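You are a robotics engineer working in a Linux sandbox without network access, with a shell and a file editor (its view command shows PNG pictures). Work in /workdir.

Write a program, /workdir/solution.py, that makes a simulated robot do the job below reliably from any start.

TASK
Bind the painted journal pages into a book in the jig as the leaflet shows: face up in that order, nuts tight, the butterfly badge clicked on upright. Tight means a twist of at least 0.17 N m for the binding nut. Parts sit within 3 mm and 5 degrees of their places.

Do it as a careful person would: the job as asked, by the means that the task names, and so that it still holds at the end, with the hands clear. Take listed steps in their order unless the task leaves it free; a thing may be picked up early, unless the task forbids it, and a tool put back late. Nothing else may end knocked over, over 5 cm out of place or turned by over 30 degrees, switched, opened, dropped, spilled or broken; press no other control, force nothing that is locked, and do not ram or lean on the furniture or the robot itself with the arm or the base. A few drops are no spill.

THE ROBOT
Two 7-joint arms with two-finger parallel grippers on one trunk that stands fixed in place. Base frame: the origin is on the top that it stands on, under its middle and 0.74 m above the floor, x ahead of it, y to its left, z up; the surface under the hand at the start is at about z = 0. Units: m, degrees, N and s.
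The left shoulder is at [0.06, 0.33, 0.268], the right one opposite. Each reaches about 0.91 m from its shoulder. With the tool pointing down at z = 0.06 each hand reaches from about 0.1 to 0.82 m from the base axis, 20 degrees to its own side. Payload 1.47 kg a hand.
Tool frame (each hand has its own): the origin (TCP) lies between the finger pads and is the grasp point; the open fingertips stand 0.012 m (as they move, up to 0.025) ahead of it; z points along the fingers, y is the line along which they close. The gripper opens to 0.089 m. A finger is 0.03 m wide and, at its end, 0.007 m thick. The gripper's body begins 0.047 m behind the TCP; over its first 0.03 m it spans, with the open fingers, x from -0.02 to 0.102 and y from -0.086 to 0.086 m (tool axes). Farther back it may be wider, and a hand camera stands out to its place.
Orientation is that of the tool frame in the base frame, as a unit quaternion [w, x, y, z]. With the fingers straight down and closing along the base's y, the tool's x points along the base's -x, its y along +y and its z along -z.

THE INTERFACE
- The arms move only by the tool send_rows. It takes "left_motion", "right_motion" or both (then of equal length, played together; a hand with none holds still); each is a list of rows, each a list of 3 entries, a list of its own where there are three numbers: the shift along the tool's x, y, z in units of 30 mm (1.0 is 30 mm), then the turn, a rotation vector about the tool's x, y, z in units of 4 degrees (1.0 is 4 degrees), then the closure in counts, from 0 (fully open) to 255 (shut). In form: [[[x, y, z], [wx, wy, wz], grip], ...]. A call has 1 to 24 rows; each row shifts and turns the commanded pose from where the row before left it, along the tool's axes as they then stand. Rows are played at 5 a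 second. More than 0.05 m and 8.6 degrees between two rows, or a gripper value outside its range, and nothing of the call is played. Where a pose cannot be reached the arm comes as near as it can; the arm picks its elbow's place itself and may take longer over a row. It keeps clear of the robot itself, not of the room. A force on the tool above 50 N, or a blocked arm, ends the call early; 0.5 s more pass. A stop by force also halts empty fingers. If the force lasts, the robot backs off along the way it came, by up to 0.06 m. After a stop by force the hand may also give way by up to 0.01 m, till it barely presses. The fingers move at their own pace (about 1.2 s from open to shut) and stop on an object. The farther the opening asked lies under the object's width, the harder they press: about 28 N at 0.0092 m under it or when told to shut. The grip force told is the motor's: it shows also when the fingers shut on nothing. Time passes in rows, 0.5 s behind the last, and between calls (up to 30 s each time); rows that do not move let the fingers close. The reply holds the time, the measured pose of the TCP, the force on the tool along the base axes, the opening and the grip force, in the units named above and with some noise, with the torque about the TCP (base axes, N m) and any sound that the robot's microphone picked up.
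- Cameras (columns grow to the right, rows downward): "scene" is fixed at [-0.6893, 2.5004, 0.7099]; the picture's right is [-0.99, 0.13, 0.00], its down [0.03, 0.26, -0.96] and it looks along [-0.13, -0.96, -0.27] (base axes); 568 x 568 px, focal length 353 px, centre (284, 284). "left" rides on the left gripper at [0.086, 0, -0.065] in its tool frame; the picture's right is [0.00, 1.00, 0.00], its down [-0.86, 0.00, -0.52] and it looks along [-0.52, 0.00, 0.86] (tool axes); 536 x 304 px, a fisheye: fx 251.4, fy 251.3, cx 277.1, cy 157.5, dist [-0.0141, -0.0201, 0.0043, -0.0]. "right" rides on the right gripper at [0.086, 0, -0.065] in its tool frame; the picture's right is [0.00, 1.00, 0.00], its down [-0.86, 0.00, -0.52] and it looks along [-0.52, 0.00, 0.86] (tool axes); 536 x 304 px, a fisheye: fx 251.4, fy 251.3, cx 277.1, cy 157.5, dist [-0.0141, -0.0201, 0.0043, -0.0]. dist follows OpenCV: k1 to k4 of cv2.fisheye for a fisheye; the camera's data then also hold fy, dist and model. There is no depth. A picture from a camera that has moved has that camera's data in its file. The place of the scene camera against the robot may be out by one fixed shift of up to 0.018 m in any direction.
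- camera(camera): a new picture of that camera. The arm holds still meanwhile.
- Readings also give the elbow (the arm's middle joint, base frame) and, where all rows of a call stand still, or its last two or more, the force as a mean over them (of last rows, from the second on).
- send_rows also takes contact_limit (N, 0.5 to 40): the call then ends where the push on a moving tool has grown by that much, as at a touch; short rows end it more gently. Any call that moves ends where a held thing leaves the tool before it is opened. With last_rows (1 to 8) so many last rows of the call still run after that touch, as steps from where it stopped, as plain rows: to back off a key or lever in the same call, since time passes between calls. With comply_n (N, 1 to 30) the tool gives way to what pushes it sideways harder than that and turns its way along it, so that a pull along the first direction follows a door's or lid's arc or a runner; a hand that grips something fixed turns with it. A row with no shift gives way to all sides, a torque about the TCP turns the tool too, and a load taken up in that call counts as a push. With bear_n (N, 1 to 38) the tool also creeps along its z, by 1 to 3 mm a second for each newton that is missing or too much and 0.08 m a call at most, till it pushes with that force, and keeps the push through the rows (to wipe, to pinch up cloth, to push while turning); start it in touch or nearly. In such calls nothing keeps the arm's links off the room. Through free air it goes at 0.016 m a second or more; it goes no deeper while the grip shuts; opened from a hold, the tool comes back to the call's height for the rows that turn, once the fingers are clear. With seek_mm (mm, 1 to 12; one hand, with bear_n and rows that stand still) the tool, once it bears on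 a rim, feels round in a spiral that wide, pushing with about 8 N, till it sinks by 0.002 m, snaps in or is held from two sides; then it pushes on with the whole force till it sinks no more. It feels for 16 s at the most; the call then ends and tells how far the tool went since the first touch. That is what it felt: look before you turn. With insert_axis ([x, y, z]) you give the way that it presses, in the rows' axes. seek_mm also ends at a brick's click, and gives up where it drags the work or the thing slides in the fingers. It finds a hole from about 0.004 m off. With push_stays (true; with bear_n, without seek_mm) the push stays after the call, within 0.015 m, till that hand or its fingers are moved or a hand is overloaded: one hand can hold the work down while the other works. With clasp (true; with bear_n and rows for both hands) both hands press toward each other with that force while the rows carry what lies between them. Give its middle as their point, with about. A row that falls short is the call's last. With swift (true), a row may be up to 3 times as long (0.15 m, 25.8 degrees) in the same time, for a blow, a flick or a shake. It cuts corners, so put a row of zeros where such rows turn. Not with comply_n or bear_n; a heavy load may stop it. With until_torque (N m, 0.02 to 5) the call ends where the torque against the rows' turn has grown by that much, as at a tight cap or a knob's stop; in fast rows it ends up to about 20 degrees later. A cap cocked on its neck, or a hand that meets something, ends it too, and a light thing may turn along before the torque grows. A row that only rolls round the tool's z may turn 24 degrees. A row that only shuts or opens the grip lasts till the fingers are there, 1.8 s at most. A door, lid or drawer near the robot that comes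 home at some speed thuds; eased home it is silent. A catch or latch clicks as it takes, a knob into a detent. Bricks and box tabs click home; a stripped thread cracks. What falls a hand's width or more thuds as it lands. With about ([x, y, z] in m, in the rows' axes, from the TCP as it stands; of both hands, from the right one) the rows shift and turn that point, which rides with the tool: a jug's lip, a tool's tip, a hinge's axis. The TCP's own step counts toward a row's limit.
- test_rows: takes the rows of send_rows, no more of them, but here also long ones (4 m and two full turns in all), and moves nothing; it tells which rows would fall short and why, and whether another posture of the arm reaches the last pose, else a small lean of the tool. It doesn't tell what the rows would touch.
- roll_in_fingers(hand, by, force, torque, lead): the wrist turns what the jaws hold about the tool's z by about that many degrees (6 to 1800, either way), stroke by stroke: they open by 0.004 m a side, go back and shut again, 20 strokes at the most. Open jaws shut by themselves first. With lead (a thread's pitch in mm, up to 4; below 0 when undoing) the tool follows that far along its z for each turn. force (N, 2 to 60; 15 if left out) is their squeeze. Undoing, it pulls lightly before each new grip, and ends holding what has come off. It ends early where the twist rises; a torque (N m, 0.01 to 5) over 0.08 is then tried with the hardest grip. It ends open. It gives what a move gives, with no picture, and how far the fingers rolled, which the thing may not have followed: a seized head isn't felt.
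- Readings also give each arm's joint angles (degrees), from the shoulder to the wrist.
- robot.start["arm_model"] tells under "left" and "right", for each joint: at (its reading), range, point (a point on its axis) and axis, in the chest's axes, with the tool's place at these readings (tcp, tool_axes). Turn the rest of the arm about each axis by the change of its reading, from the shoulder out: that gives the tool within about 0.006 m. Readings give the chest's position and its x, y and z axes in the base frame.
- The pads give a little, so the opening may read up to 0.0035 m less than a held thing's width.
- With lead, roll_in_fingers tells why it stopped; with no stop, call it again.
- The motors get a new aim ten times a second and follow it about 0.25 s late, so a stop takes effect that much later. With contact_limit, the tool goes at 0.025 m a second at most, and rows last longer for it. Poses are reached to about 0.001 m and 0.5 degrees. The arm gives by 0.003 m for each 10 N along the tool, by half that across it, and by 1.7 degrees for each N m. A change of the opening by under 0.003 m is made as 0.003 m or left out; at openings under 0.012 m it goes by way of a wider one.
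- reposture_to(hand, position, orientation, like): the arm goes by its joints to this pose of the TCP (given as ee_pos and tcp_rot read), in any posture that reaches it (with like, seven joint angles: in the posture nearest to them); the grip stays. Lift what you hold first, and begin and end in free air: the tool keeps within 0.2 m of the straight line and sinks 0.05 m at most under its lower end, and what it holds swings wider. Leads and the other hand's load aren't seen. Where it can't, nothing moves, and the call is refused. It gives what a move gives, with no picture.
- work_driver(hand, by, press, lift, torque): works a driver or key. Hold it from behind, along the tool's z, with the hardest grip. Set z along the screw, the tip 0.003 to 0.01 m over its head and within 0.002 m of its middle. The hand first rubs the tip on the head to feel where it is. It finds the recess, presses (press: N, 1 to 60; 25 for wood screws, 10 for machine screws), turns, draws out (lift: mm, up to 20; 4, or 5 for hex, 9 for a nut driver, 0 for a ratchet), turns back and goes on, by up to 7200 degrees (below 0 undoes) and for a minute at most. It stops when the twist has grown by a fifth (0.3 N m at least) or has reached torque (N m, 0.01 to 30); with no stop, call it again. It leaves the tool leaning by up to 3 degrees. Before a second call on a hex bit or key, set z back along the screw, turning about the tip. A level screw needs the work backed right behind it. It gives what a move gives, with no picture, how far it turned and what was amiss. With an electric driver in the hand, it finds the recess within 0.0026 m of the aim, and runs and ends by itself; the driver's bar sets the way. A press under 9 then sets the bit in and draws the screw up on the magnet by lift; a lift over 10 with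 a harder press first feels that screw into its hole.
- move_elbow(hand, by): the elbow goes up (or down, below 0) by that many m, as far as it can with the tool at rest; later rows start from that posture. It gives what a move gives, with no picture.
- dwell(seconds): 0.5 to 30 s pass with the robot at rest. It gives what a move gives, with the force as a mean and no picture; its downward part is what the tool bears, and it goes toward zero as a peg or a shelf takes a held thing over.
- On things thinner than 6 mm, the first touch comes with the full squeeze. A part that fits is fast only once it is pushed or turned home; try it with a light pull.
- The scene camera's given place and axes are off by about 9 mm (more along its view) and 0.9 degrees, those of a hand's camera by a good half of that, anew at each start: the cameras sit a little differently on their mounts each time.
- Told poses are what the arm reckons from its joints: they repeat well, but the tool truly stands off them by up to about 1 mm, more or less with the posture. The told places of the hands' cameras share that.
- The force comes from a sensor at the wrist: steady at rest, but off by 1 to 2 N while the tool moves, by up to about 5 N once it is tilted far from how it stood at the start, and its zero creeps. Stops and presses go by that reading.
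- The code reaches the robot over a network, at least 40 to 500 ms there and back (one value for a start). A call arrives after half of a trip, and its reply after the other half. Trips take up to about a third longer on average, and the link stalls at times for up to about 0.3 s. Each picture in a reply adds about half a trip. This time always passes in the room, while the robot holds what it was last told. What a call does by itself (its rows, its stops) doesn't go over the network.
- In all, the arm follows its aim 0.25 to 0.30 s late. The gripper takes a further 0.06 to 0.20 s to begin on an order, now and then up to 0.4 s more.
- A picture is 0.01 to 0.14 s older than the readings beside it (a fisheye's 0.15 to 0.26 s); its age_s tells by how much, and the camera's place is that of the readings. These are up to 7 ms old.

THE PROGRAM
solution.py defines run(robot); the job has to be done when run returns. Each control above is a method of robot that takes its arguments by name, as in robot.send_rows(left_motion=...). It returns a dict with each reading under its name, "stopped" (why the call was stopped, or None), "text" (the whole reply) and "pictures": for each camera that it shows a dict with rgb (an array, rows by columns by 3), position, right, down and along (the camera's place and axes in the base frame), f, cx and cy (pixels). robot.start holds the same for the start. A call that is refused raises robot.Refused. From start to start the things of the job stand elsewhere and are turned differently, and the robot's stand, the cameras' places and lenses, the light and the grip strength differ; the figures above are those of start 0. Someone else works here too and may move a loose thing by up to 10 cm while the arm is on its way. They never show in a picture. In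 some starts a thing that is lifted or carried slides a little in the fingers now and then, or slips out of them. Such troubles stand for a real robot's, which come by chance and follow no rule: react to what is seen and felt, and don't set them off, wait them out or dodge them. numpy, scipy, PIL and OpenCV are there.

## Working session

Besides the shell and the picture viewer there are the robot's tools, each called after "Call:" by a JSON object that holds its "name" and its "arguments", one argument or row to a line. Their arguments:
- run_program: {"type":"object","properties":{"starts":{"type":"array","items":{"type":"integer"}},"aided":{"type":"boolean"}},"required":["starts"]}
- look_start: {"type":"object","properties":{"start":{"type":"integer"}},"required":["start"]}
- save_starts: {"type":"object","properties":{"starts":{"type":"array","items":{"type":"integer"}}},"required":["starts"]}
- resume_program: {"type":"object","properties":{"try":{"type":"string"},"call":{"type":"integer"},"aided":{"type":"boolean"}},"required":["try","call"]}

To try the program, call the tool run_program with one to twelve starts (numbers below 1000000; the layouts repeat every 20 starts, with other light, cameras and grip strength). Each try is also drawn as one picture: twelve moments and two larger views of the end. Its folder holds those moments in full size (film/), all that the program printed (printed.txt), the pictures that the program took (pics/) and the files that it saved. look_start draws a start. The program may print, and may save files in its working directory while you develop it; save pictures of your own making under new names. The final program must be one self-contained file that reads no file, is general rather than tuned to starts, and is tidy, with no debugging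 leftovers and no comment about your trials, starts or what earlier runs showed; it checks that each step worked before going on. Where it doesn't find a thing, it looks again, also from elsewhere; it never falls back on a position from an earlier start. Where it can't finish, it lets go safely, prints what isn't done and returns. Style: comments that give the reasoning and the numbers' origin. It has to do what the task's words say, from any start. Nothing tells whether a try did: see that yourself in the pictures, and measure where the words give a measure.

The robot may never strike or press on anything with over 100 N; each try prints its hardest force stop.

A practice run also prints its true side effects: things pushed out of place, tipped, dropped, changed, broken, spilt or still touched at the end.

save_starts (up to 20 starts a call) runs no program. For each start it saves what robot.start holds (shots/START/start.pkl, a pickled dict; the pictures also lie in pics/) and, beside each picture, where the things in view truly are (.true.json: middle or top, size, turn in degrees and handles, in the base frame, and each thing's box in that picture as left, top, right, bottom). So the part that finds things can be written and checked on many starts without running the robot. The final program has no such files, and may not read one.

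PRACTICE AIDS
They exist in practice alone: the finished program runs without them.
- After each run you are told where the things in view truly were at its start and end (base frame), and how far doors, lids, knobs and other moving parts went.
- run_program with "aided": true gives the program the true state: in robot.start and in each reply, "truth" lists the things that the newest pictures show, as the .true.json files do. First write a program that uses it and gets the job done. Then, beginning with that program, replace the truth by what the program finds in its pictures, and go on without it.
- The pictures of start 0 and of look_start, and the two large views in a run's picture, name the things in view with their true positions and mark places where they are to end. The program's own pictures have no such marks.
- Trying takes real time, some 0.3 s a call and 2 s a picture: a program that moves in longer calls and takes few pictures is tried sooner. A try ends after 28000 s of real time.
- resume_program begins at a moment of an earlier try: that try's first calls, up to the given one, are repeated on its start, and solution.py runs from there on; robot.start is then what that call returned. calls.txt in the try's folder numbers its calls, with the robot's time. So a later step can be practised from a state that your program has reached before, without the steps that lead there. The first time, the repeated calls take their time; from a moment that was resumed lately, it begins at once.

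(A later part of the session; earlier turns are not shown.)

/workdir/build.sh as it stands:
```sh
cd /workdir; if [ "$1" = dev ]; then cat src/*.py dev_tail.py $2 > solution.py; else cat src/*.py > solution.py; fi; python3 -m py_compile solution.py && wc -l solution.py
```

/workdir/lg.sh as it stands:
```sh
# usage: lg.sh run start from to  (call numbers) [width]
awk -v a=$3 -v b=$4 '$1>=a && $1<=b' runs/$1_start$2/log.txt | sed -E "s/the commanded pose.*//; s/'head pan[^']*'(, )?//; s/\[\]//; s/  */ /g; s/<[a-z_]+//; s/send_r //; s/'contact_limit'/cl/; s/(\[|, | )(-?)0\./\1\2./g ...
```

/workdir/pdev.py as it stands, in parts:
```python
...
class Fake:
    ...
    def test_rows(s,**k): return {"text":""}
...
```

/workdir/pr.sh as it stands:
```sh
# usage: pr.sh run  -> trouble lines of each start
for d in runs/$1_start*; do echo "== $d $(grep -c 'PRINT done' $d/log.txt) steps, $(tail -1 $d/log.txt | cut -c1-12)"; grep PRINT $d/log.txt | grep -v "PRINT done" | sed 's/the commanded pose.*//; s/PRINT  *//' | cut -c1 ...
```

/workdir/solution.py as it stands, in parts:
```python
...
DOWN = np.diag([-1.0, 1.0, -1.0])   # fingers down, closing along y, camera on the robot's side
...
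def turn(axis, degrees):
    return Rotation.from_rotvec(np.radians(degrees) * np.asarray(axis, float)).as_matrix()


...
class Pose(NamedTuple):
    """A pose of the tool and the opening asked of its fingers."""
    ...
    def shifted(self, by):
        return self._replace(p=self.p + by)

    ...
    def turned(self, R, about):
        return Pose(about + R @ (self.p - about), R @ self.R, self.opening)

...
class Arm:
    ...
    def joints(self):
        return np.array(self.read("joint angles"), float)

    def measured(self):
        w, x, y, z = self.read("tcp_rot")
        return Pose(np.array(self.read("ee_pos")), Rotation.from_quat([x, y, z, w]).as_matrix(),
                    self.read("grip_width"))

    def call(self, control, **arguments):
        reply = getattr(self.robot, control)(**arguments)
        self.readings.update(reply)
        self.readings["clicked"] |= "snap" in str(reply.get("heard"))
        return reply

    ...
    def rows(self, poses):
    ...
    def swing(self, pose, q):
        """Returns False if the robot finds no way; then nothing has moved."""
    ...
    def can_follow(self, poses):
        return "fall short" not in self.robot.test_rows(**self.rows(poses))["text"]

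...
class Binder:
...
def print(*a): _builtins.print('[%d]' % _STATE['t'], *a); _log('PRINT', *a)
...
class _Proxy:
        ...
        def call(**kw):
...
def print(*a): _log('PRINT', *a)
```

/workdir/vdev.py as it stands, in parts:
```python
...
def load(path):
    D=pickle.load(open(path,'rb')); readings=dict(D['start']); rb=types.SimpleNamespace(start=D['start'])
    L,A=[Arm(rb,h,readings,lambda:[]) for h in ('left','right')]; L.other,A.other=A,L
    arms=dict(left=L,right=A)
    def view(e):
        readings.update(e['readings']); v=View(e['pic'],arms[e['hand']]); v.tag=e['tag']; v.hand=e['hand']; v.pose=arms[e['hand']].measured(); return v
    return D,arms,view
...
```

Call:
{"name": "run_program", "arguments": {
  "starts": [220,222,225,226,229,231,232,233,238,237],
  "aided": true
}}

```text
start 220: the program ran to its end; ended at 1032 s after 585 calls; force stops 0; side effects: none; picture: runs/037_start220/film.png
truly, at the start (base frame, m): red painted page middle [0.253, -0.405, 0.03], turned -86.0 degrees; yellow butterfly page middle [0.409, 0.265, 0.03], turned -93.0 degrees; teal painted page middle [0.253, 0.265, 0.03], turned -88.0 degrees; white intention page middle [0.409, 0.11, 0.03], turned -95.0 degrees; front cover middle [0.409, -0.405, 0.033], turned -87.0 degrees; spine strip middle [0.266, -0.24, 0.022], turned -90.0 degrees; binding nut middle [0.219, 0.174, 0.015], turned -76.0 degrees; binding nut middle [0.273, 0.188, 0.015], turned -111.0 degrees; butterfly badge middle [0.395, 0.022, 0.015], turned -145.0 degrees; back cover middle [0.286, -0.07, 0.044], turned -90.0 degrees; binding board middle [0.331, -0.07, 0.018], turned -90.0 degrees; binding leaflet middle [0.598, -0.07, 0.133], turned -90.0 degrees
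truly, at the end (base frame, m): red painted page middle [0.286, -0.069, 0.033], turned -90.0 degrees; yellow butterfly page middle [0.286, -0.069, 0.036], turned -90.0 degrees; front cover middle [0.286, -0.069, 0.045], turned -90.0 degrees; spine strip middle [0.266, -0.24, 0.022], turned -90.0 degrees; binding nut middle [0.219, 0.174, 0.015], turned -76.0 degrees; binding nut middle [0.273, 0.188, 0.015], turned -111.0 degrees; butterfly badge middle [0.395, 0.022, 0.015], turned -145.0 degrees; back cover middle [0.286, -0.07, 0.044], turned -90.0 degrees; binding board middle [0.331, -0.07, 0.018], turned -90.0 degrees; binding leaflet middle [0.598, -0.07, 0.133], turned -90.0 degrees; yellow brush cloth middle [0.311, 0.477, 0.021], its own corners [[0.232, 0.393, 0.004], [0.315, 0.458, 0.001], [0.359, 0.563, 0.001], [0.201, 0.465, 0.001]], 23% lying open

start 222: the program ran to its end; ended at 1202 s after 669 calls; force stops 0; side effects: none; picture: runs/037_start222/film.png
truly, at the start (base frame, m): red painted page middle [0.253, -0.355, 0.03], turned -86.0 degrees; yellow butterfly page middle [0.409, 0.315, 0.03], turned -93.0 degrees; teal painted page middle [0.253, 0.315, 0.03], turned -88.0 degrees; white intention page middle [0.409, 0.16, 0.03], turned -95.0 degrees; front cover middle [0.409, -0.355, 0.033], turned -87.0 degrees; spine strip middle [0.266, -0.19, 0.022], turned -90.0 degrees; binding nut middle [0.161, 0.112, 0.006], turned 108.0 degrees; binding nut middle [0.277, -0.138, 0.015], turned 68.0 degrees; butterfly badge middle [0.412, -0.127, 0.015], turned 84.0 degrees; back cover middle [0.286, -0.02, 0.044], turned -90.0 degrees; binding leaflet middle [0.598, -0.02, 0.133], turned -90.0 degrees; binding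 board middle [0.331, -0.02, 0.018], turned -90.0 degrees; small blue canvas middle [0.591, -0.53, 0.009], turned -86.0 degrees
truly, at the end (base frame, m): red painted page middle [0.287, -0.02, 0.033], turned -90.0 degrees; yellow butterfly page middle [0.287, -0.02, 0.036], turned -90.0 degrees; front cover middle [0.286, -0.02, 0.045], turned -90.0 degrees; spine strip middle [0.266, -0.19, 0.022], turned -90.0 degrees; binding nut middle [0.161, 0.112, 0.006], turned 108.0 degrees; binding nut middle [0.397, -0.22, 0.015], turned 68.0 degrees; butterfly badge middle [0.412, -0.127, 0.015], turned 84.0 degrees; back cover middle [0.286, -0.02, 0.044], turned -90.0 degrees; binding board middle [0.331, -0.02, 0.018], turned -90.0 degrees; binding leaflet middle [0.598, -0.02, 0.133], turned -90.0 degrees; yellow brush cloth middle [0.311, 0.527, 0.021], its own corners [[0.232, 0.443, 0.004], [0.316, 0.508, 0.001], [0.359, 0.613, 0.001], [0.201, 0.515, 0.001]], 23% lying open

start 225: the program ran to its end; ended at 786 s after 534 calls; force stops 0; side effects: none; picture: runs/037_start225/film.png
truly, at the start (base frame, m): red painted page middle [0.203, -0.355, 0.03], turned -86.0 degrees; yellow butterfly page middle [0.359, 0.315, 0.03], turned -93.0 degrees; teal painted page middle [0.203, 0.315, 0.03], turned -88.0 degrees; white intention page middle [0.359, 0.16, 0.03], turned -95.0 degrees; front cover middle [0.359, -0.355, 0.033], turned -87.0 degrees; spine strip middle [0.216, -0.19, 0.022], turned -90.0 degrees; binding nut middle [0.14, 0.131, 0.015], turned 73.0 degrees; binding nut middle [0.235, 0.074, 0.015], turned 38.0 degrees; butterfly badge middle [0.384, -0.07, 0.015], turned -57.0 degrees; small blue canvas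 middle [0.541, -0.53, 0.009], turned -86.0 degrees; binding leaflet middle [0.548, -0.02, 0.133], turned -90.0 degrees; back cover middle [0.236, -0.02, 0.044], turned -90.0 degrees; binding board middle [0.281, -0.02, 0.018], turned -90.0 degrees
truly, at the end (base frame, m): red painted page middle [0.236, -0.02, 0.033], turned -90.0 degrees; yellow butterfly page middle [0.236, -0.02, 0.036], turned -90.0 degrees; teal painted page middle [0.236, -0.019, 0.038], turned -90.0 degrees; front cover middle [0.236, -0.02, 0.045], turned -90.0 degrees; spine strip middle [0.216, -0.19, 0.022], turned -90.0 degrees; binding nut middle [0.14, 0.131, 0.015], turned 73.0 degrees; binding nut middle [0.235, 0.074, 0.015], turned 38.0 degrees; butterfly badge middle [0.384, -0.07, 0.015], turned -57.0 degrees; back cover middle [0.236, -0.02, 0.044], turned -90.0 degrees; binding board middle [0.281, -0.02, 0.018], turned -90.0 degrees; binding leaflet middle [0.548, -0.02, 0.133], turned -90.0 degrees; yellow brush cloth middle [0.261, 0.527, 0.021], its own corners [[0.182, 0.443, 0.004], [0.266, 0.508, 0.001], [0.309, 0.613, 0.001], [0.151, 0.515, 0.001]], 23% lying open

start 226: the program ran to its end; ended at 980 s after 566 calls; force stops 0; side effects: none; picture: runs/037_start226/film.png
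truly, at the start (base frame, m): red painted page middle [0.253, -0.455, 0.03], turned -86.0 degrees; yellow butterfly page middle [0.409, 0.215, 0.03], turned -93.0 degrees; teal painted page middle [0.253, 0.215, 0.03], turned -88.0 degrees; white intention page middle [0.409, 0.06, 0.03], turned -95.0 degrees; front cover middle [0.409, -0.455, 0.033], turned -87.0 degrees; spine strip middle [0.266, -0.29, 0.022], turned -90.0 degrees; binding nut middle [0.134, -0.08, 0.006], turned -128.0 degrees; binding nut middle [0.166, 0.216, 0.01], turned 20.0 degrees; butterfly badge middle [0.409, -0.218, 0.015], turned -51.0 degrees; back cover middle [0.286, -0.12, 0.044], turned -90.0 degrees; binding board middle [0.331, -0.12, 0.018], turned -90.0 degrees; small blue canvas middle [0.591, -0.63, 0.009], turned -86.0 degrees; binding leaflet middle [0.602, -0.104, 0.133], turned -90.0 degrees
truly, at the end (base frame, m): red painted page middle [0.286, -0.12, 0.033], turned -90.0 degrees; yellow butterfly page middle [0.286, -0.121, 0.036], turned -90.0 degrees; teal painted page middle [0.286, -0.12, 0.038], turned -90.0 degrees; front cover middle [0.286, -0.12, 0.045], turned -90.0 degrees; spine strip middle [0.266, -0.29, 0.022], turned -90.0 degrees; binding nut middle [0.134, -0.08, 0.006], turned -128.0 degrees; binding nut middle [0.165, 0.216, 0.01], turned 19.0 degrees; butterfly badge middle [0.409, -0.218, 0.015], turned -51.0 degrees; back cover middle [0.286, -0.12, 0.044], turned -90.0 degrees; binding board middle [0.331, -0.12, 0.018], turned -90.0 degrees; binding leaflet middle [0.602, -0.104, 0.133], turned -90.0 degrees; yellow brush cloth middle [0.311, 0.427, 0.021], its own corners [[0.232, 0.343, 0.004], [0.316, 0.408, 0.001], [0.359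, 0.513, 0.001], [0.201, 0.415, 0.001]], 23% lying open

start 229: the program ran to its end; ended at 1179 s after 2429 calls; force stops 0; side effects: none; picture: runs/037_start229/film.png
truly, at the start (base frame, m): red painted page middle [0.203, -0.405, 0.03], turned -86.0 degrees; yellow butterfly page middle [0.359, 0.265, 0.03], turned -93.0 degrees; teal painted page middle [0.203, 0.265, 0.03], turned -88.0 degrees; white intention page middle [0.359, 0.11, 0.03], turned -95.0 degrees; front cover middle [0.359, -0.405, 0.033], turned -87.0 degrees; spine strip middle [0.216, -0.24, 0.022], turned -90.0 degrees; binding nut middle [0.234, 0.078, 0.015], turned 41.0 degrees; butterfly badge middle [0.336, -0.197, 0.015], turned -119.0 degrees; binding leaflet middle [0.548, -0.07, 0.133], turned -90.0 degrees; binding board middle [0.281, -0.07, 0.018], turned -90.0 degrees; back cover middle [0.236, -0.07, 0.044], turned -90.0 degrees; small blue canvas middle [0.541, -0.58, 0.009], turned -86.0 degrees
truly, at the end (base frame, m): red painted page middle [0.236, -0.07, 0.033], turned -90.0 degrees; yellow butterfly page middle [0.359, 0.265, 0.03], turned -93.0 degrees; teal painted page middle [0.203, 0.265, 0.03], turned -88.0 degrees; white intention page middle [0.359, 0.11, 0.03], turned -95.0 degrees; front cover middle [0.359, -0.405, 0.033], turned -87.0 degrees; spine strip middle [0.216, -0.24, 0.022], turned -90.0 degrees; binding nut middle [0.036, 0.146, 0.006], turned 134.0 degrees; binding nut middle [0.234, 0.078, 0.015], turned 41.0 degrees; butterfly badge middle [0.336, -0.197, 0.015], turned -119.0 degrees; back cover middle [0.236, -0.07, 0.044], turned -90.0 degrees; binding board middle [0.281, -0.07, 0.018], turned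 -90.0 degrees; yellow brush cloth middle [0.261, 0.477, 0.021], its own corners [[0.182, 0.393, 0.004], [0.266, 0.458, 0.001], [0.309, 0.563, 0.001], [0.151, 0.465, 0.001]], 23% lying open; binding leaflet middle [0.548, -0.07, 0.133], turned -90.0 degrees; small green canvas middle [0.541, 0.42, 0.009], turned -176.0 degrees
failed lay the yellow page on the posts

start 231: the program ran to its end; ended at 563 s after 267 calls; force stops 0; side effects: none; picture: runs/037_start231/film.png
truly, at the start (base frame, m): red painted page middle [0.253, -0.405, 0.03], turned -86.0 degrees; yellow butterfly page middle [0.409, 0.265, 0.03], turned -93.0 degrees; teal painted page middle [0.253, 0.265, 0.03], turned -88.0 degrees; white intention page middle [0.409, 0.11, 0.03], turned -95.0 degrees; front cover middle [0.409, -0.405, 0.033], turned -87.0 degrees; spine strip middle [0.266, -0.24, 0.022], turned -90.0 degrees; binding nut middle [0.193, -0.038, 0.015], turned 95.0 degrees; binding nut middle [0.192, -0.127, 0.015], turned 96.0 degrees; butterfly badge middle [0.421, -0.054, 0.015], turned -57.0 degrees; back cover middle [0.286, -0.07, 0.044], turned -90.0 degrees; binding board middle [0.331, -0.07, 0.018], turned -90.0 degrees; small blue canvas middle [0.591, -0.58, 0.009], turned -86.0 degrees; binding leaflet middle [0.6, -0.078, 0.133], turned -89.0 degrees
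truly, at the end (base frame, m): red painted page middle [0.287, -0.07, 0.033], turned -90.0 degrees; yellow butterfly page middle [0.393, 0.204, 0.032], turned -90.0 degrees; teal painted page middle [0.253, 0.265, 0.03], turned -88.0 degrees; white intention page middle [0.409, 0.11, 0.03], turned -95.0 degrees; front cover middle [0.409, -0.405, 0.033], turned -87.0 degrees; spine strip middle [0.266, -0.24, 0.022], turned -90.0 degrees; binding nut middle [0.193, -0.038, 0.015], turned 95.0 degrees; binding nut middle [0.192, -0.127, 0.015], turned 96.0 degrees; butterfly badge middle [0.421, -0.054, 0.015], turned -57.0 degrees; yellow brush cloth middle [0.311, 0.477, 0.021], its own corners [[0.232, 0.393, 0.004], [0.316, 0.458, 0.001], [0.359, 0.563, 0.001], [0.201, 0.465, 0.001]], 23% lying open; small blue canvas middle [0.591, -0.58, 0.009], turned -86.0 degrees
failed lay the yellow page on the posts

start 232: the program ran to its end; ended at 1040 s after 608 calls; force stops 0; side effects: none; picture: runs/037_start232/film.png
truly, at the start (base frame, m): red painted page middle [0.253, -0.355, 0.03], turned -86.0 degrees; yellow butterfly page middle [0.409, 0.315, 0.03], turned -93.0 degrees; teal painted page middle [0.253, 0.315, 0.03], turned -88.0 degrees; white intention page middle [0.409, 0.16, 0.03], turned -95.0 degrees; front cover middle [0.409, -0.355, 0.033], turned -87.0 degrees; spine strip middle [0.266, -0.19, 0.022], turned -90.0 degrees; binding nut middle [0.215, 0.154, 0.015], turned -41.0 degrees; binding nut middle [0.105, 0.234, 0.006], turned 154.0 degrees; butterfly badge middle [0.436, -0.169, 0.015], turned 162.0 degrees; back cover middle [0.286, -0.02, 0.044], turned -90.0 degrees; binding board middle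 [0.331, -0.02, 0.018], turned -90.0 degrees; binding leaflet middle [0.598, -0.02, 0.133], turned -90.0 degrees
truly, at the end (base frame, m): red painted page middle [0.286, -0.02, 0.033], turned -90.0 degrees; yellow butterfly page middle [0.287, -0.02, 0.036], turned -90.0 degrees; teal painted page middle [0.287, -0.02, 0.038], turned -90.0 degrees; front cover middle [0.286, -0.019, 0.045], turned -90.0 degrees; spine strip middle [0.266, -0.19, 0.022], turned -90.0 degrees; binding nut middle [0.215, 0.154, 0.015], turned -41.0 degrees; binding nut middle [0.105, 0.234, 0.006], turned 154.0 degrees; butterfly badge middle [0.436, -0.169, 0.015], turned 162.0 degrees; back cover middle [0.286, -0.02, 0.044], turned -90.0 degrees; binding board middle [0.331, -0.02, 0.018], turned -90.0 degrees; binding leaflet middle [0.598, -0.02, 0.133], turned -90.0 degrees; yellow brush cloth middle [0.311, 0.527, 0.021], its own corners [[0.232, 0.443, 0.004], [0.315, 0.508, 0.001], [0.359, 0.613, 0.001], [0.201, 0.515, 0.001]], 23% lying open

start 233: the program ran to its end; ended at 583 s after 268 calls; force stops 0; side effects: none; picture: runs/037_start233/film.png
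truly, at the start (base frame, m): red painted page middle [0.253, -0.405, 0.03], turned -86.0 degrees; yellow butterfly page middle [0.409, 0.265, 0.03], turned -93.0 degrees; teal painted page middle [0.253, 0.265, 0.03], turned -88.0 degrees; white intention page middle [0.409, 0.11, 0.03], turned -95.0 degrees; front cover middle [0.409, -0.405, 0.033], turned -87.0 degrees; spine strip middle [0.266, -0.24, 0.022], turned -90.0 degrees; binding nut middle [0.212, 0.149, 0.015], turned -73.0 degrees; binding nut middle [0.282, 0.156, 0.015], turned -111.0 degrees; butterfly badge middle [0.44, -0.017, 0.015], turned 101.0 degrees; binding leaflet middle [0.598, -0.07, 0.133], turned -90.0 degrees; binding board middle [0.331, -0.07, 0.018], turned -90.0 degrees; back cover middle [0.286, -0.07, 0.044], turned -90.0 degrees
truly, at the end (base frame, m): red painted page middle [0.287, -0.07, 0.033], turned -89.0 degrees; yellow butterfly page middle [0.393, 0.206, 0.032], turned -89.0 degrees; teal painted page middle [0.253, 0.265, 0.03], turned -88.0 degrees; white intention page middle [0.409, 0.11, 0.03], turned -95.0 degrees; front cover middle [0.409, -0.405, 0.033], turned -87.0 degrees; spine strip middle [0.266, -0.24, 0.022], turned -90.0 degrees; binding nut middle [0.212, 0.149, 0.015], turned -73.0 degrees; binding nut middle [0.282, 0.156, 0.015], turned -111.0 degrees; butterfly badge middle [0.44, -0.017, 0.015], turned 101.0 degrees; yellow brush cloth middle [0.311, 0.477, 0.021], its own corners [[0.232, 0.393, 0.004], [0.315, 0.458, 0.001], [0.359, 0.563, 0.001], [0.201, 0.465, 0.001]], 23% lying open; small blue canvas middle [0.591, -0.58, 0.009], turned -86.0 degrees
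failed lay the yellow page on the posts

start 238: the program ran to its end; ended at 1334 s after 688 calls; force stops 0; side effects: none; picture: runs/037_start238/film.png
truly, at the start (base frame, m): red painted page middle [0.203, -0.405, 0.03], turned -86.0 degrees; yellow butterfly page middle [0.359, 0.265, 0.03], turned -93.0 degrees; teal painted page middle [0.203, 0.265, 0.03], turned -88.0 degrees; white intention page middle [0.359, 0.11, 0.03], turned -95.0 degrees; front cover middle [0.359, -0.405, 0.033], turned -87.0 degrees; spine strip middle [0.216, -0.24, 0.022], turned -90.0 degrees; binding nut middle [0.118, -0.01, 0.011], turned -101.0 degrees; binding nut middle [0.176, -0.167, 0.015], turned 167.0 degrees; butterfly badge middle [0.407, -0.212, 0.015], turned -9.0 degrees; back cover middle [0.236, -0.07, 0.044], turned -90.0 degrees; binding leaflet middle [0.548, -0.07, 0.133], turned -90.0 degrees; binding board middle [0.281, -0.07, 0.018], turned -90.0 degrees; small blue canvas middle [0.541, -0.58, 0.009], turned -86.0 degrees
truly, at the end (base frame, m): red painted page middle [0.236, -0.071, 0.033], turned -90.0 degrees; yellow butterfly page middle [0.236, -0.07, 0.036], turned -90.0 degrees; teal painted page middle [0.236, -0.071, 0.038], turned -90.0 degrees; front cover middle [0.236, -0.071, 0.045], turned -90.0 degrees; spine strip middle [0.216, -0.24, 0.022], turned -90.0 degrees; binding nut middle [0.118, -0.01, 0.011], turned -101.0 degrees; binding nut middle [0.176, -0.167, 0.015], turned 168.0 degrees; butterfly badge middle [0.407, -0.212, 0.015], turned -9.0 degrees; back cover middle [0.236, -0.07, 0.044], turned -90.0 degrees; binding board middle [0.281, -0.07, 0.018], turned -90.0 degrees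; binding leaflet middle [0.548, -0.07, 0.133], turned -90.0 degrees; yellow brush cloth middle [0.261, 0.477, 0.021], its own corners [[0.182, 0.393, 0.004], [0.266, 0.458, 0.001], [0.309, 0.563, 0.001], [0.151, 0.465, 0.001]], 23% lying open

start 237: the program ran to its end; ended at 653 s after 331 calls; force stops 0; side effects: none; picture: runs/037_start237/film.png
truly, at the start (base frame, m): red painted page middle [0.253, -0.305, 0.03], turned -86.0 degrees; yellow butterfly page middle [0.409, 0.365, 0.03], turned -93.0 degrees; teal painted page middle [0.253, 0.365, 0.03], turned -88.0 degrees; white intention page middle [0.409, 0.21, 0.03], turned -95.0 degrees; front cover middle [0.409, -0.305, 0.033], turned -87.0 degrees; spine strip middle [0.266, -0.14, 0.022], turned -90.0 degrees; binding nut middle [0.184, 0.098, 0.015], turned 64.0 degrees; binding nut middle [0.289, 0.181, 0.015], turned -15.0 degrees; butterfly badge middle [0.413, 0.011, 0.015], turned 55.0 degrees; binding leaflet middle [0.598, 0.03, 0.133], turned -90.0 degrees; back cover middle [0.286, 0.03, 0.044], turned -90.0 degrees; binding board middle [0.331, 0.03, 0.018], turned -90.0 degrees; small blue canvas middle [0.591, -0.48, 0.009], turned -86.0 degrees
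truly, at the end (base frame, m): red painted page middle [0.287, 0.031, 0.033], turned -90.0 degrees; yellow butterfly page middle [0.287, 0.031, 0.036], turned -90.0 degrees; teal painted page middle [0.252, 0.381, 0.03], turned -95.0 degrees; white intention page middle [0.408, 0.21, 0.03], turned -96.0 degrees; front cover middle [0.409, -0.305, 0.033], turned -87.0 degrees; spine strip middle [0.266, -0.14, 0.022], turned -90.0 degrees; binding nut middle [0.184, 0.098, 0.015], turned 64.0 degrees; binding nut middle [0.289, 0.181, 0.015], turned -15.0 degrees; butterfly badge middle [0.413, 0.011, 0.015], turned 55.0 degrees; yellow brush cloth middle [0.311, 0.577, 0.021], its own corners [[0.232, 0.493, 0.004], [0.315, 0.558, 0.001], [0.359, 0.663, 0.001], [0.201, 0.565, 0.001]], 23% lying open; back cover middle [0.286, 0.031, 0.044], turned -90.0 degrees; binding board middle [0.331, 0.03, 0.018], turned -90.0 degrees; small green canvas middle [0.591, 0.52, 0.009], turned -176.0 degrees; binding leaflet middle [0.598, 0.03, 0.133], turned -90.0 degrees
failed lay the teal page on the posts
```

```bash
cd /workdir; sh pr.sh 037 | cut -c1-110 | awk '{k=$0; sub(/^ *[0-9]+ +[0-9.]+ /,"",k); if (k!=p) print; p=k}'; for s in 231 237 229; do grep " pose " runs/037_start$s/log.txt | tail -3 | sed -E 's/  */ /g' | cut -c1-170; done
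```

```text
== runs/037_start220 6 steps,  585 1031.7 
 104  162.3 the right hand did not get where it was sent: stopped in row 3 (right hand): the held thing left t
 132  225.1 forced drop at 2/12
 242  434.9 forced drop at 5/15
 268  500.3 the jaws did not shut on the yellow page alone
 363  665.3 forced drop at 3/16
 451  800.8 forced drop at 2/10
 536  947.3 forced drop at 2/12
== runs/037_start222 6 steps,  669 1201.9 
 129  220.9 forced drop at 4/12
 208  345.8 forced drop at 1/15
 350  635.1 the jaws did not shut on the teal page alone
 530 1007.1 forced drop at 5/13
 606 1110.3 forced drop at 2/11
== runs/037_start225 6 steps,  534  786.0 
 107  158.5 forced drop at 2/12
 200  289.6 forced drop at 0/15
 276  376.6 forced drop at 1/15
 409  594.0 forced drop at 2/10
 485  707.6 forced drop at 0/11
== runs/037_start226 6 steps,  566  979.7 
 108  180.1 forced drop at 3/12
 190  312.9 forced drop at 0/15
 216  380.5 the jaws did not shut on the yellow page alone
 299  514.8 forced drop at 2/15
 420  745.0 forced drop at 4/10
 509  887.6 forced drop at 0/11
== runs/037_start229 2 steps, 2429 1172.9 
 150  250.8 forced drop at 5/12
 579  492.7 no camera can be brought over the yellow page
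2429 1172.9 FAILED lay the yellow page on the posts
== runs/037_start231 2 steps,  267  563.0 
 107  160.8 forced drop at 1/12
 180  278.1 forced drop at 2/15
 199  330.0 there is no way to get a finger under the yellow page
 267  563.0 FAILED lay the yellow page on the posts
== runs/037_start232 6 steps,  608 1039.4 
 107  162.7 forced drop at 3/12
 163  269.5 the red page did not come to lie on a rest
 245  416.8 forced drop at 1/15
 481  849.8 forced drop at 2/11
 557  952.8 forced drop at 1/11
== runs/037_start233 2 steps,  268  583.0 
 107  167.9 forced drop at 2/12
 181  293.1 forced drop at 2/15
 200  346.1 there is no way to get a finger under the yellow page
 268  583.0 FAILED lay the yellow page on the posts
== runs/037_start237 3 steps,  331  651.7 
 107  203.0 forced drop at 0/12
 189  362.6 forced drop at 2/15
 299  610.4 forced drop at 0/15
 307  623.5 no camera can be brought over the teal page
 331  651.7 FAILED lay the teal page on the posts
== runs/037_start238 6 steps,  688 1333.6 
 107  190.2 forced drop at 5/12
 195  345.9 forced drop at 4/15
 225  429.1 the jaws did not shut on the yellow page alone
 328  624.0 forced drop at 4/15
 358  706.5 the jaws did not shut on the teal page alone
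 540 1097.1 forced drop at 2/10
 623 1226.2 forced drop at 2/11
 228 416.4 pose yellow page [0.3932 0.2029 0.033 ] y-0.5 tilt1.4 | TRUE yellow [0.393, 0.204, 0.032] y-90.0 t1 z[0.029, 0.035]
 245 475.2 pose yellow page [0.393 0.2028 0.0332] y-0.6 tilt1.1 | TRUE yellow [0.393, 0.204, 0.032] y-90.0 t1 z[0.029, 0.035]
 262 533.2 pose yellow page [0.393 0.2028 0.0331] y-0.5 tilt1.3 | TRUE yellow [0.393, 0.204, 0.032] y-90.0 t1 z[0.029, 0.035]
 121 222.9 pose red page [ 0.254 -0.2951 0.0308] y-1.6 tilt0.5 | TRUE red pa [0.254, -0.295, 0.03] y-92.0 t0 z[0.029, 0.032]
 203 384.1 pose yellow page [0.3933 0.3025 0.0319] y-0.6 tilt2.1 | TRUE yellow [0.393, 0.303, 0.032] y-91.0 t2 z[0.029, 0.035]
 238 482.6 pose yellow page [ 0.2519 -0.3174 0.0306] y0.1 tilt0.4 | TRUE yellow [0.252, -0.318, 0.03] y-90.0 t0 z[0.029, 0.032]
2411 1166.0 look_at<examine test_rows right hand would fall short: row 1 (row 1: the arm would meet the robot's body; short by 0.102 m and 0.0 degrees; no clear posture r
2424 1172.9 look_at<examine test_rows right hand would fall short: row 1 (row 1: the arm would meet the robot's body; short by 0.278 m and 0.0 degrees; no clear posture r
2428 1172.9 look_at<examine test_rows right hand would fall short: row 1 (row 1: the arm would meet the robot's body; short by 0.438 m and 0.0 degrees; no clear posture r
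```

```bash
cd /workdir && sh lg.sh 037 237 294 314 250; echo; sh lg.sh 037 229 150 290 210 | grep -v "fit \|camera" | awk 'NR>14' | head -60
```

```text
 294 602.7 take_sheet r [.2561 .3046 .0695] w .0248 F [-.3 .2 -1.0] 
 295 604.5 take_sheet r [.256 .3046 .069] w .0024 F [-.2 .2 -1.1] 
 296 606.1 take_sheet r [.2547 .3042 .1288] w .0024 F [-.1 .5 -.8] 
 297 607.3 bind_sheet r [.255 .3045 .1288] w .0024 F [-.1 .6 -.9] 
 298 609.1 bind_sheet r [.2564 .2629 .1295] w .01 F [-.1 .6 -.8] 
 299 610.4 bind_sheet r [.2571 .263 .1293] w .0 F [-.1 .5 -1.0] 
 299 610.4 PRINT forced drop at 0/15
 301 614.4 look_at r [.2573 .2622 .1995] w .0 F [-.2 .7 -.7] 
 302 617.8 look_at repost r [.2826 .3205 .1994] w .0 F [-.4 .9 -.4] [66 36 1 76 18 57 -62] 
 304 619.6 look_at r [.2824 .3205 .1412] w .0 F [-.3 1.0 .3] 
 305 622.0 look_at r [.282 .3206 .1405] w .0888 F [-.1 .8 -.5] 
 307 623.5 look_at camera right #43
 307 623.5 fit examine [.2529 .3799 .0315] y-4.6 tilt0.0 sh0.87 | TRUE teal p [.252 .381 .03] y-95.0 t0 z[.029 .032]
 307 623.5 PRINT no camera can be brought over the teal page
 308 626.0 look_at r [.2828 .3206 .2002] w .0888 F [-.3 .6 -.6] 
 309 627.2 look_at repost r [.2821 .3293 .1997] w .0888 F [-.2 .8 -.6] [65 38 3 73 17 58 -60] 
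 311 629.1 look_at r [.2828 .3294 .1415] w .0888 F [.0 1.0 -.4] 
 313 630.5 look_at camera right #44
 313 630.5 fit examine [.2525 .3799 .0315] y-4.5 tilt0.0 sh0.88 | TRUE teal p [.252 .381 .03] y-95.0 t0 z[.029 .032]
 313 630.5 PRINT no camera can be brought over the teal page
 314 633.0 look_at r [.2828 .3288 .1998] w .0888 F [-.1 .6 -.8] 

 172 311.1 take_sheet repost r [.2652 -.4037 .1995] w .0888 F [.7 .0 .2] [-42 -6 -3 137 21 100 119] 
 174 312.7 take_sheet r [.2654 -.404 .1239] w .0888 F [.6 -.1 .1] 
 177 317.0 take_sheet r [.2648 -.4035 .074] w .0248 F [.4 .2 .3] 
 178 319.5 take_sheet r {cl: 5} [.2553 -.3764 .0544] w .0248 F [.6 -.2 .5] 
 179 320.9 take_sheet r [.2558 -.3762 .0588] w .0252 F [.9 .0 -.1] 
 180 322.5 take_sheet r [.2557 -.3759 .0593] w .0023 F [.8 .2 1.5] 
 181 323.9 take_sheet r [.2551 -.3758 .119] w .0023 F [.7 .2 -.1] 
 182 326.4 thread_sheet r [.24 -.1897 .1297] w .0023 F [.8 .0 .1] 
 183 328.9 go_to_lookout repost l [.2356 .0387 .2] w .0888 F [-.3 .1 .3] [26 -41 26 158 42 49 -67] 
 185 330.7 go_to_lookout l [.2362 .0383 .0828] w .0888 F [-.1 .5 .3] 
 188 334.0 thread_sheet r [.1898 -.1402 .0981] w .0023 F [.9 -.4 -.2] 
 191 337.4 thread_sheet r [.1881 -.1374 .0865] w .0023 F [.6 .1 .1] 
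 192 338.4 thread_sheet r [.1885 -.1371 .0882] w .0023 F [1.0 .1 .1] 
 195 342.3 thread_sheet r {cl: 5} [.1894 -.137 .0771] w .0023 F [1.0 .3 .2] 
 198 346.0 thread_sheet r {cl: 5} [.1891 -.1367 .0689] w .0023 F [.7 .0 .2] 
 199 347.3 release_sheet r [.1888 -.1366 .0687] w .012 F [.9 .1 .2] 
 200 348.9 release_sheet r {cl: 5} [.1887 -.1351 .0616] w .012 F [.5 -.2 .4] 
 201 350.8 release_sheet r {cl: 5} [.1894 -.1602 .0615] w .012 F [.7 .0 .1] 
 202 351.9 release_sheet r [.1889 -.1706 .0766] w .012 F [.4 .2 .1] 
 203 353.4 release_sheet r [.1899 -.1705 .1491] w .012 F [.7 .0 .4] 
 205 354.7 PRINT done lay the red page on the posts
 206 356.7 look_at l [.2357 .039 .2001] w .0888 F [-.3 -.2 .3] 
 207 360.0 look_at repost l [.2806 .5738 .2997] w .0888 F [-.3 .2 -.3] [-50 -29 1 132 1 77 -94] 
 209 362.2 look_at l [.2797 .5746 .3] w .0888 F [-.3 .1 -.1] 
 210 363.4 look_at r [.1901 -.1702 .1537] w .012 F [.7 -.2 .3] [-37 -36 21 176 57 97 121] ["right hand out of reach approached as far as the arm can: row 1 (row 1: the arm would meet the robot's body; short by 
 211 363.4 look_at test_rows right hand would fall short: row 1 (row 1: the arm would meet the robot's body; short by .05 m and .0 degrees; another posture of the arm reaches the last pose)
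 212 363.4 look_at test_rows right hand would fall short: row 1 (row 1: the arm would meet the robot's body; short by .05 m and .0 degrees; another posture of the arm reaches the last pose)
 213 363.4 look_at test_rows right hand would fall short: row 1 (row 1: the arm would meet the robot's body; short by .05 m and .0 degrees; another posture of the arm reaches the last pose)
 214 363.4 look_at test_rows right hand would fall short: row 1 (row 1: the arm would meet the robot's body; short by .05 m and .0 degrees; no clear posture reaches the last pose from here; it does with the too
 215 363.4 look_at test_rows right hand would fall short: row 1 (row 1: the arm would meet the robot's body; short by .05 m and .0 degrees; another posture of the arm reaches the last pose)
 216 363.4 look_at test_rows right hand would fall short: row 1 (row 1: the arm would meet the robot's body; short by .05 m and .0 degrees; no clear posture reaches the last pose from here; it does with the too
 217 363.4 look_at test_rows right hand would fall short: row 1 (row 1: the arm would meet the robot's body; short by .064 m and .0 degrees; another posture of the arm reaches the last pose)
 218 363.4 look_at test_rows right hand would fall short: row 1 (row 1: the arm would meet the robot's body; short by .065 m and .0 degrees; another posture of the arm reaches the last pose)
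 219 363.4 look_at test_rows right hand would fall short: row 1 (row 1: the arm would meet the robot's body; short by .064 m and .0 degrees; another posture of the arm reaches the last pose)
 220 363.4 look_at test_rows right hand would fall short: row 1 (row 1: the arm would meet the robot's body; short by .064 m and .0 degrees; no clear posture reaches the last pose from here; it does with the to
 221 363.4 look_at test_rows right hand would fall short: row 1 (row 1: the arm would meet the robot's body; short by .065 m and .0 degrees; another posture of the arm reaches the last pose)
 222 363.4 look_at test_rows right hand would fall short: row 1 (row 1: the arm would meet the robot's body; short by .064 m and .0 degrees; no clear posture reaches the last pose from here)
 223 363.4 look_at test_rows right hand would fall short: row 1 (row 1: the arm would meet the robot's body; short by .101 m and .0 degrees; another posture of the arm reaches the last pose)
 224 363.4 look_at test_rows right hand would fall short: row 1 (row 1: the arm would meet the robot's body; short by .102 m and .0 degrees; no clear posture reaches the last pose from here; it does with the to
 225 363.4 look_at test_rows right hand would fall short: row 1 (row 1: the arm would meet the robot's body; short by .102 m and .0 degrees; another posture of the arm reaches the last pose)
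 226 363.4 look_at test_rows right hand would fall short: row 1 (row 1: the arm would meet the robot's body; short by .102 m and .0 degrees; no clear posture reaches the last pose from here)
 227 363.4 look_at test_rows right hand would fall short: row 1 (row 1: the arm would meet the robot's body; short by .102 m and .0 degrees; another posture of the arm reaches the last pose)
 228 363.4 look_at test_rows right hand would fall short: row 1 (row 1: the arm would meet the robot's body; short by .102 m and .0 degrees; no clear posture reaches the last pose from here)
 229 370.3 look_at r [.19 -.1702 .1536] w .012 F [.9 -.3 .2] [-37 -36 21 176 57 97 121] ["right hand out of reach approached as far as the arm can: row 1 (row 1: the arm would meet the robot's body; short by .0
 230 370.3 look_at test_rows right hand would fall short: row 1 (row 1: the arm would meet the robot's body; short by .212 m and .0 degrees; another posture of the arm reaches the last pose)
 231 370.3 look_at test_rows right hand would fall short: row 1 (row 1: the arm would meet the robot's body; short by .212 m and .0 degrees; another posture of the arm reaches the last pose)
 232 370.3 look_at test_rows right hand would fall short: row 1 (row 1: the arm would meet the robot's body; short by .211 m and .0 degrees; another posture of the arm reaches the last pose)
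 233 370.3 look_at test_rows right hand would fall short: row 1 (row 1: the arm would meet the robot's body; short by .212 m and .0 degrees; another posture of the arm reaches the last pose)
 234 370.3 look_at test_rows right hand would fall short: row 1 (row 1: the arm would meet the robot's body; short by .212 m and .0 degrees; another posture of the arm reaches the last pose)
 235 370.3 look_at test_rows right hand would fall short: row 1 (row 1: the arm would meet the robot's body; short by .211 m and .0 degrees; another posture of the arm reaches the last pose)
 236 370.3 look_at test_rows right hand would fall short: row 1 (row 1: the arm would meet the robot's body; short by .276 m and .0 degrees; another posture of the arm reaches the last pose)
 237 370.3 look_at test_rows right hand would fall short: row 1 (row 1: the arm would meet the robot's body; short by .278 m and .0 degrees; another posture of the arm reaches the last pose)
 238 370.3 look_at test_rows right hand would fall short: row 1 (row 1: the arm would meet the robot's body; short by .278 m and .0 degrees; another posture of the arm reaches the last pose)
 239 370.3 look_at test_rows right hand would fall short: row 1 (row 1: the arm would meet the robot's body; short by .276 m and .0 degrees; another posture of the arm reaches the last pose)
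 240 370.3 look_at test_rows right hand would fall short: row 1 (row 1: the arm would meet the robot's body; short by .278 m and .0 degrees; another posture of the arm reaches the last pose)
 241 370.3 look_at test_rows right hand would fall short: row 1 (row 1: the arm would meet the robot's body; short by .278 m and .0 degrees; no clear posture reaches the last pose from here; it does with the to
 242 370.3 look_at test_rows right hand would fall short: row 1 (row 1: the arm would meet the robot's body; short by .438 m and .0 degrees; another posture of the arm reaches the last pose)
 243 370.3 look_at test_rows right hand would fall short: row 1 (row 1: the arm would meet the robot's body; short by .438 m and .0 degrees; another posture of the arm reaches the last pose)
 244 370.3 look_at test_rows right hand would fall short: row 1 (row 1: the arm would meet the robot's body; short by .438 m and .0 degrees; another posture of the arm reaches the last pose)
 245 370.3 look_at test_rows right hand would fall short: row 1 (row 1: the arm would meet the robot's body; short by .438 m and .0 degrees; no clear posture reaches the last pose from here)
```

```bash
cd /workdir && grep -n "" runs/037_start229/calls.txt | sed -n 1,3p; awk '$2>350 && $2<375' runs/037_start229/calls.txt | head -20; sed -n 225,240p runs/037_start229/calls.txt | cut -c1-120
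```

```text
1:1 2.5 s reposture_to
2:2 2.8 s test_rows
3:3 3.9 s send_rows
201 350.8 s send_rows
202 351.9 s send_rows
203 353.4 s send_rows
204 354.7 s dwell
205 355.1 s camera
206 356.7 s send_rows
207 360.0 s reposture_to
208 360.4 s test_rows
209 362.2 s send_rows
210 363.4 s send_rows
211 363.8 s test_rows
212 364.1 s test_rows
213 364.4 s test_rows
214 364.7 s test_rows
215 365.1 s test_rows
216 365.4 s test_rows
217 365.7 s test_rows
218 366.0 s test_rows
219 366.3 s test_rows
220 366.7 s test_rows
225 368.3 s test_rows
226 368.6 s test_rows
227 368.9 s test_rows
228 369.3 s test_rows
229 370.3 s send_rows
230 370.7 s test_rows
231 371.0 s test_rows
232 371.3 s test_rows
233 371.6 s test_rows
234 372.0 s test_rows
235 372.3 s test_rows
236 372.6 s test_rows
237 372.9 s test_rows
238 373.3 s test_rows
239 373.6 s test_rows
240 373.9 s test_rows
```

```bash
cd /workdir && cat > /tmp/x_tail.py <<'E'

def run(robot):
    b = Binder(robot); a = b.right; a.aim = a.measured()
    print(a.joints(), a.aim.p, a.aim.R.round(2).tolist())
    import re
    for d in product((-1,0,1),repeat=3):
        if not any(d): continue
        out=[]
        for L in (0.01,0.04):
            t = robot.test_rows(**a.rows([a.aim.shifted(L*np.array(d)/np.linalg.norm(d))]))['text']
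            m=re.search(r'short by ([0-9.]+)',t); out.append(m.group(1) if m else 'ok')
        print(d,*out,end=' | ')
    for ax in (X,Y,Z):
        for s in (-10,10):
            t = robot.test_rows(**a.rows([a.aim.turned(turn(ax,s),a.aim.p)]))['text']; print(ax,s,'fall short' not in t,end=' | ')
    print()
    for by in (0.05,-0.05):
        try: r=a.call('move_elbow',hand='right',by=by); print(by,a.joints(),r['stopped'], a.can_follow([a.aim.shifted(0.05*Z)]))
        except robot.Refused as e: print(e)
    pose=Pose(np.array([.28,-.575,.3]),DOWN)
    try: print(a.swing(pose,np.array([-44,-30,-3,132,-2,77,-136.])),a.joints())
    except Trouble as e: print(e)
E
sh build.sh; cat /tmp/x_tail.py >> solution.py
```

```text
2139 solution.py
```

Call:
{"name": "resume_program", "arguments": {
  "try": "037_start229",
  "call": 210
}}

```text
start 229: the program ran to its end; ended at 392 s after 63 calls; force stops 0; side effects: none; picture: runs/038_start229/film.png
truly, at the start (base frame, m): red painted page middle [0.203, -0.405, 0.03], turned -86.0 degrees; yellow butterfly page middle [0.359, 0.265, 0.03], turned -93.0 degrees; teal painted page middle [0.203, 0.265, 0.03], turned -88.0 degrees; white intention page middle [0.359, 0.11, 0.03], turned -95.0 degrees; front cover middle [0.359, -0.405, 0.033], turned -87.0 degrees; spine strip middle [0.216, -0.24, 0.022], turned -90.0 degrees; binding nut middle [0.234, 0.078, 0.015], turned 41.0 degrees; butterfly badge middle [0.336, -0.197, 0.015], turned -119.0 degrees; binding leaflet middle [0.548, -0.07, 0.133], turned -90.0 degrees; binding board middle [0.281, -0.07, 0.018], turned -90.0 degrees; back cover middle [0.236, -0.07, 0.044], turned -90.0 degrees; small blue canvas middle [0.541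, -0.58, 0.009], turned -86.0 degrees
truly, at the end (base frame, m): red painted page middle [0.236, -0.07, 0.033], turned -90.0 degrees; yellow butterfly page middle [0.359, 0.265, 0.03], turned -93.0 degrees; teal painted page middle [0.203, 0.265, 0.03], turned -88.0 degrees; white intention page middle [0.359, 0.11, 0.03], turned -95.0 degrees; front cover middle [0.359, -0.405, 0.033], turned -87.0 degrees; spine strip middle [0.216, -0.24, 0.022], turned -90.0 degrees; binding nut middle [0.234, 0.078, 0.015], turned 41.0 degrees; butterfly badge middle [0.336, -0.197, 0.015], turned -119.0 degrees; yellow brush cloth middle [0.261, 0.477, 0.021], its own corners [[0.182, 0.393, 0.004], [0.266, 0.458, 0.001], [0.309, 0.563, 0.001], [0.151, 0.465, 0.001]], 23% lying open; small blue canvas middle [0.541, -0.58, 0.009], turned -86.0 degrees; small green canvas middle [0.541, 0.42, 0.009], turned -176.0 degrees
[-36.6 -36.4  20.7 176.5  57.3  97.1 121. ] [ 0.1901 -0.1704  0.1537] [[-0.98, 0.0, -0.21], [-0.19, 0.41, 0.89], [0.09, 0.91, -0.4]]
(-1, -1, -1) ok 0.029 | (-1, -1, 0) ok 0.029 | (-1, -1, 1) 0.009 0.039 | (-1, 0, -1) 0.006 0.036 | (-1, 0, 0) 0.008 0.038 | (-1, 0, 1) 0.009 0.039 | (-1, 1, -1) 0.008 0.037 | (-1, 1, 0) 0.008 0.038 | (-1, 1, 1) 0.009 0.039 | (0, -1, -1) ok 0.016 | (0, -1, 0) ok 0.024 | (0, -1, 1) 0.009 0.039 | (0, 0, -1) ok ok | (0, 0, 1) 0.01 0.04 | (0, 1, -1) ok 0.029 | (0, 1, 0) ok 0.03 | (0, 1, 1) 0.009 0.039 | (1, -1, -1) ok ok | (1, -1, 0) ok ok | (1, -1, 1) 0.009 0.039 | (1, 0, -1) ok ok | (1, 0, 0) ok ok | (1, 0, 1) 0.009 0.039 | (1, 1, -1) ok ok | (1, 1, 0) ok ok | (1, 1, 1) 0.009 0.039 | [1. 0. 0.] -10 False | [1. 0. 0.] 10 True | [0. 1. 0.] -10 False | [0. 1. 0.] 10 False | [0. 0. 1.] -10 False | [0. 0. 1.] 10 True | 
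0.05 [-36.7 -36.3  20.7 176.5  57.2  97.1 121. ] None False
-0.05 [-36.7 -36.3  20.7 176.5  57.2  97.1 121. ] None False
True [  44.9  -73.5  -48.7  126.5  -49.9  110.  -174.9]
```

```bash
cd /workdir && cat > r32.py <<'E'
import sys,re,pickle,glob,numpy as np
for d in sorted(glob.glob('runs/%s_start*'%sys.argv[1])):
    D=pickle.load(open(d+'/data.pkl','rb')); homes=D['pics'][-1]['bench']['homes']; out=[]; last=None
    for l in open(d+'/log.txt'):
        if ' pose ' in l and 'TRUE' in l and 'test_rows' not in l:
            m=re.search(r'pose (\w+ \w+) .*TRUE .*?\[(.*?)\] y(\S+) t(\d+)',l)
            if not m: continue
            c=np.array(eval('['+m.group(2)+']')); s='%s(%d,%d,z%d,y%d,t%s)'%(m.group(1)[:3],*(1000*(c[:2]-homes[m.group(1)][0][:2])),1000*c[2],float(m.group(3))+90,m.group(4))
            if s!=last: out.append(s)
            last=s
        elif 'PRINT' in l:
            t=l.split('PRINT')[1].strip()
            w={'forced':'D','done':'OK\n   ','the jaws':'JAWS','there is no':'NOWAY','the right hand did':'SLIP','no camera':'NOCAM','FAILED':'FAILED'}
            s=next((v for k,v in w.items() if t.startswith(k)),t[:30])
            if not out or s!=out[-1]: out.append(s)
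    print(d[-3:],' '.join(out[1:]).rstrip())
E
python3 r32.py 037
```

```text
220 SLIP red(-2,6,z30,y2,t0) D red(25,30,z30,y6,t2) red(6,-13,z30,y7,t0) OK
    D yel(-49,-107,z31,y-4,t4) JAWS yel(-49,-89,z25,y-3,t13) OK
    tea(-1,14,z30,y3,t0) D tea(44,-44,z32,y-2,t1) OK
    D whi(-50,2,z26,y19,t11) OK
    fro(13,-4,z33,y10,t0) D fro(-3,39,z30,y4,t15) OK
222 D red(69,65,z31,y2,t14) OK
    D yel(-13,-34,z32,y0,t1) yel(-153,-677,z30,y2,t0) OK
    D tea(15,-37,z28,y1,t16) JAWS tea(2,-45,z27,y3,t14) JAWS tea(-19,-56,z25,y9,t12) JAWS tea(-32,-61,z24,y4,t12) tea(-10,0,z30,y3,t0) OK
    whi(14,22,z30,y19,t0) D whi(-55,-14,z25,y10,t14) OK
    D fro(-20,28,z33,y1,t0) OK
225 D red(40,32,z32,y7,t2) OK
    D OK
    D tea(24,-35,z29,y4,t16) tea(2,-7,z30,y8,t0) OK
    D whi(-52,-6,z25,y4,t13) OK
    D fro(4,5,z33,y0,t0) OK
226 D red(54,47,z32,y2,t2) OK
    D yel(5,11,z30,y7,t0) JAWS yel(4,58,z21,y0,t18) OK
    D tea(34,-39,z28,y-3,t15) tea(-16,-4,z30,y5,t0) OK
    D whi(-58,-61,z45,y11,t25) OK
    D fro(-3,10,z33,y-2,t0) OK
229 D red(97,90,z26,y2,t15) OK
    NOCAM FAILED
231 D red(16,6,z30,y2,t0) OK
    D yel(-16,-61,z32,y0,t1) NOWAY FAILED
232 D red(51,40,z32,y4,t2) red(0,-10,z30,y3,t0) the red page did not come to l OK
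    D yel(-5,-36,z32,y-3,t1) yel(-152,-676,z30,y3,t0) OK
    D tea(16,-37,z28,y2,t16) tea(-13,-5,z30,y8,t0) OK
    whi(8,5,z30,y1,t0) D whi(-27,2,z30,y10,t0) OK
    D fro(-13,21,z33,y2,t0) OK
233 D red(35,23,z32,y6,t1) OK
    D yel(-14,-59,z32,y1,t1) NOWAY FAILED
237 D red(2,10,z30,y-2,t0) OK
    D yel(-14,-61,z32,y-1,t2) yel(-155,-682,z30,y0,t0) OK
    D NOCAM FAILED
238 D red(87,71,z31,y-8,t16) OK
    D yel(-31,-102,z33,y-2,t0) JAWS yel(-29,-89,z25,y-2,t13) OK
    D tea(74,-98,z27,y-1,t15) JAWS tea(74,-88,z27,y3,t14) JAWS tea(68,-97,z26,y2,t13) JAWS tea(67,-88,z26,y4,t12) JAWS tea(65,-85,z26,y9,t11) OK
    D whi(-51,-5,z26,y14,t12) OK
    D fro(-10,43,z29,y5,t14) OK
```

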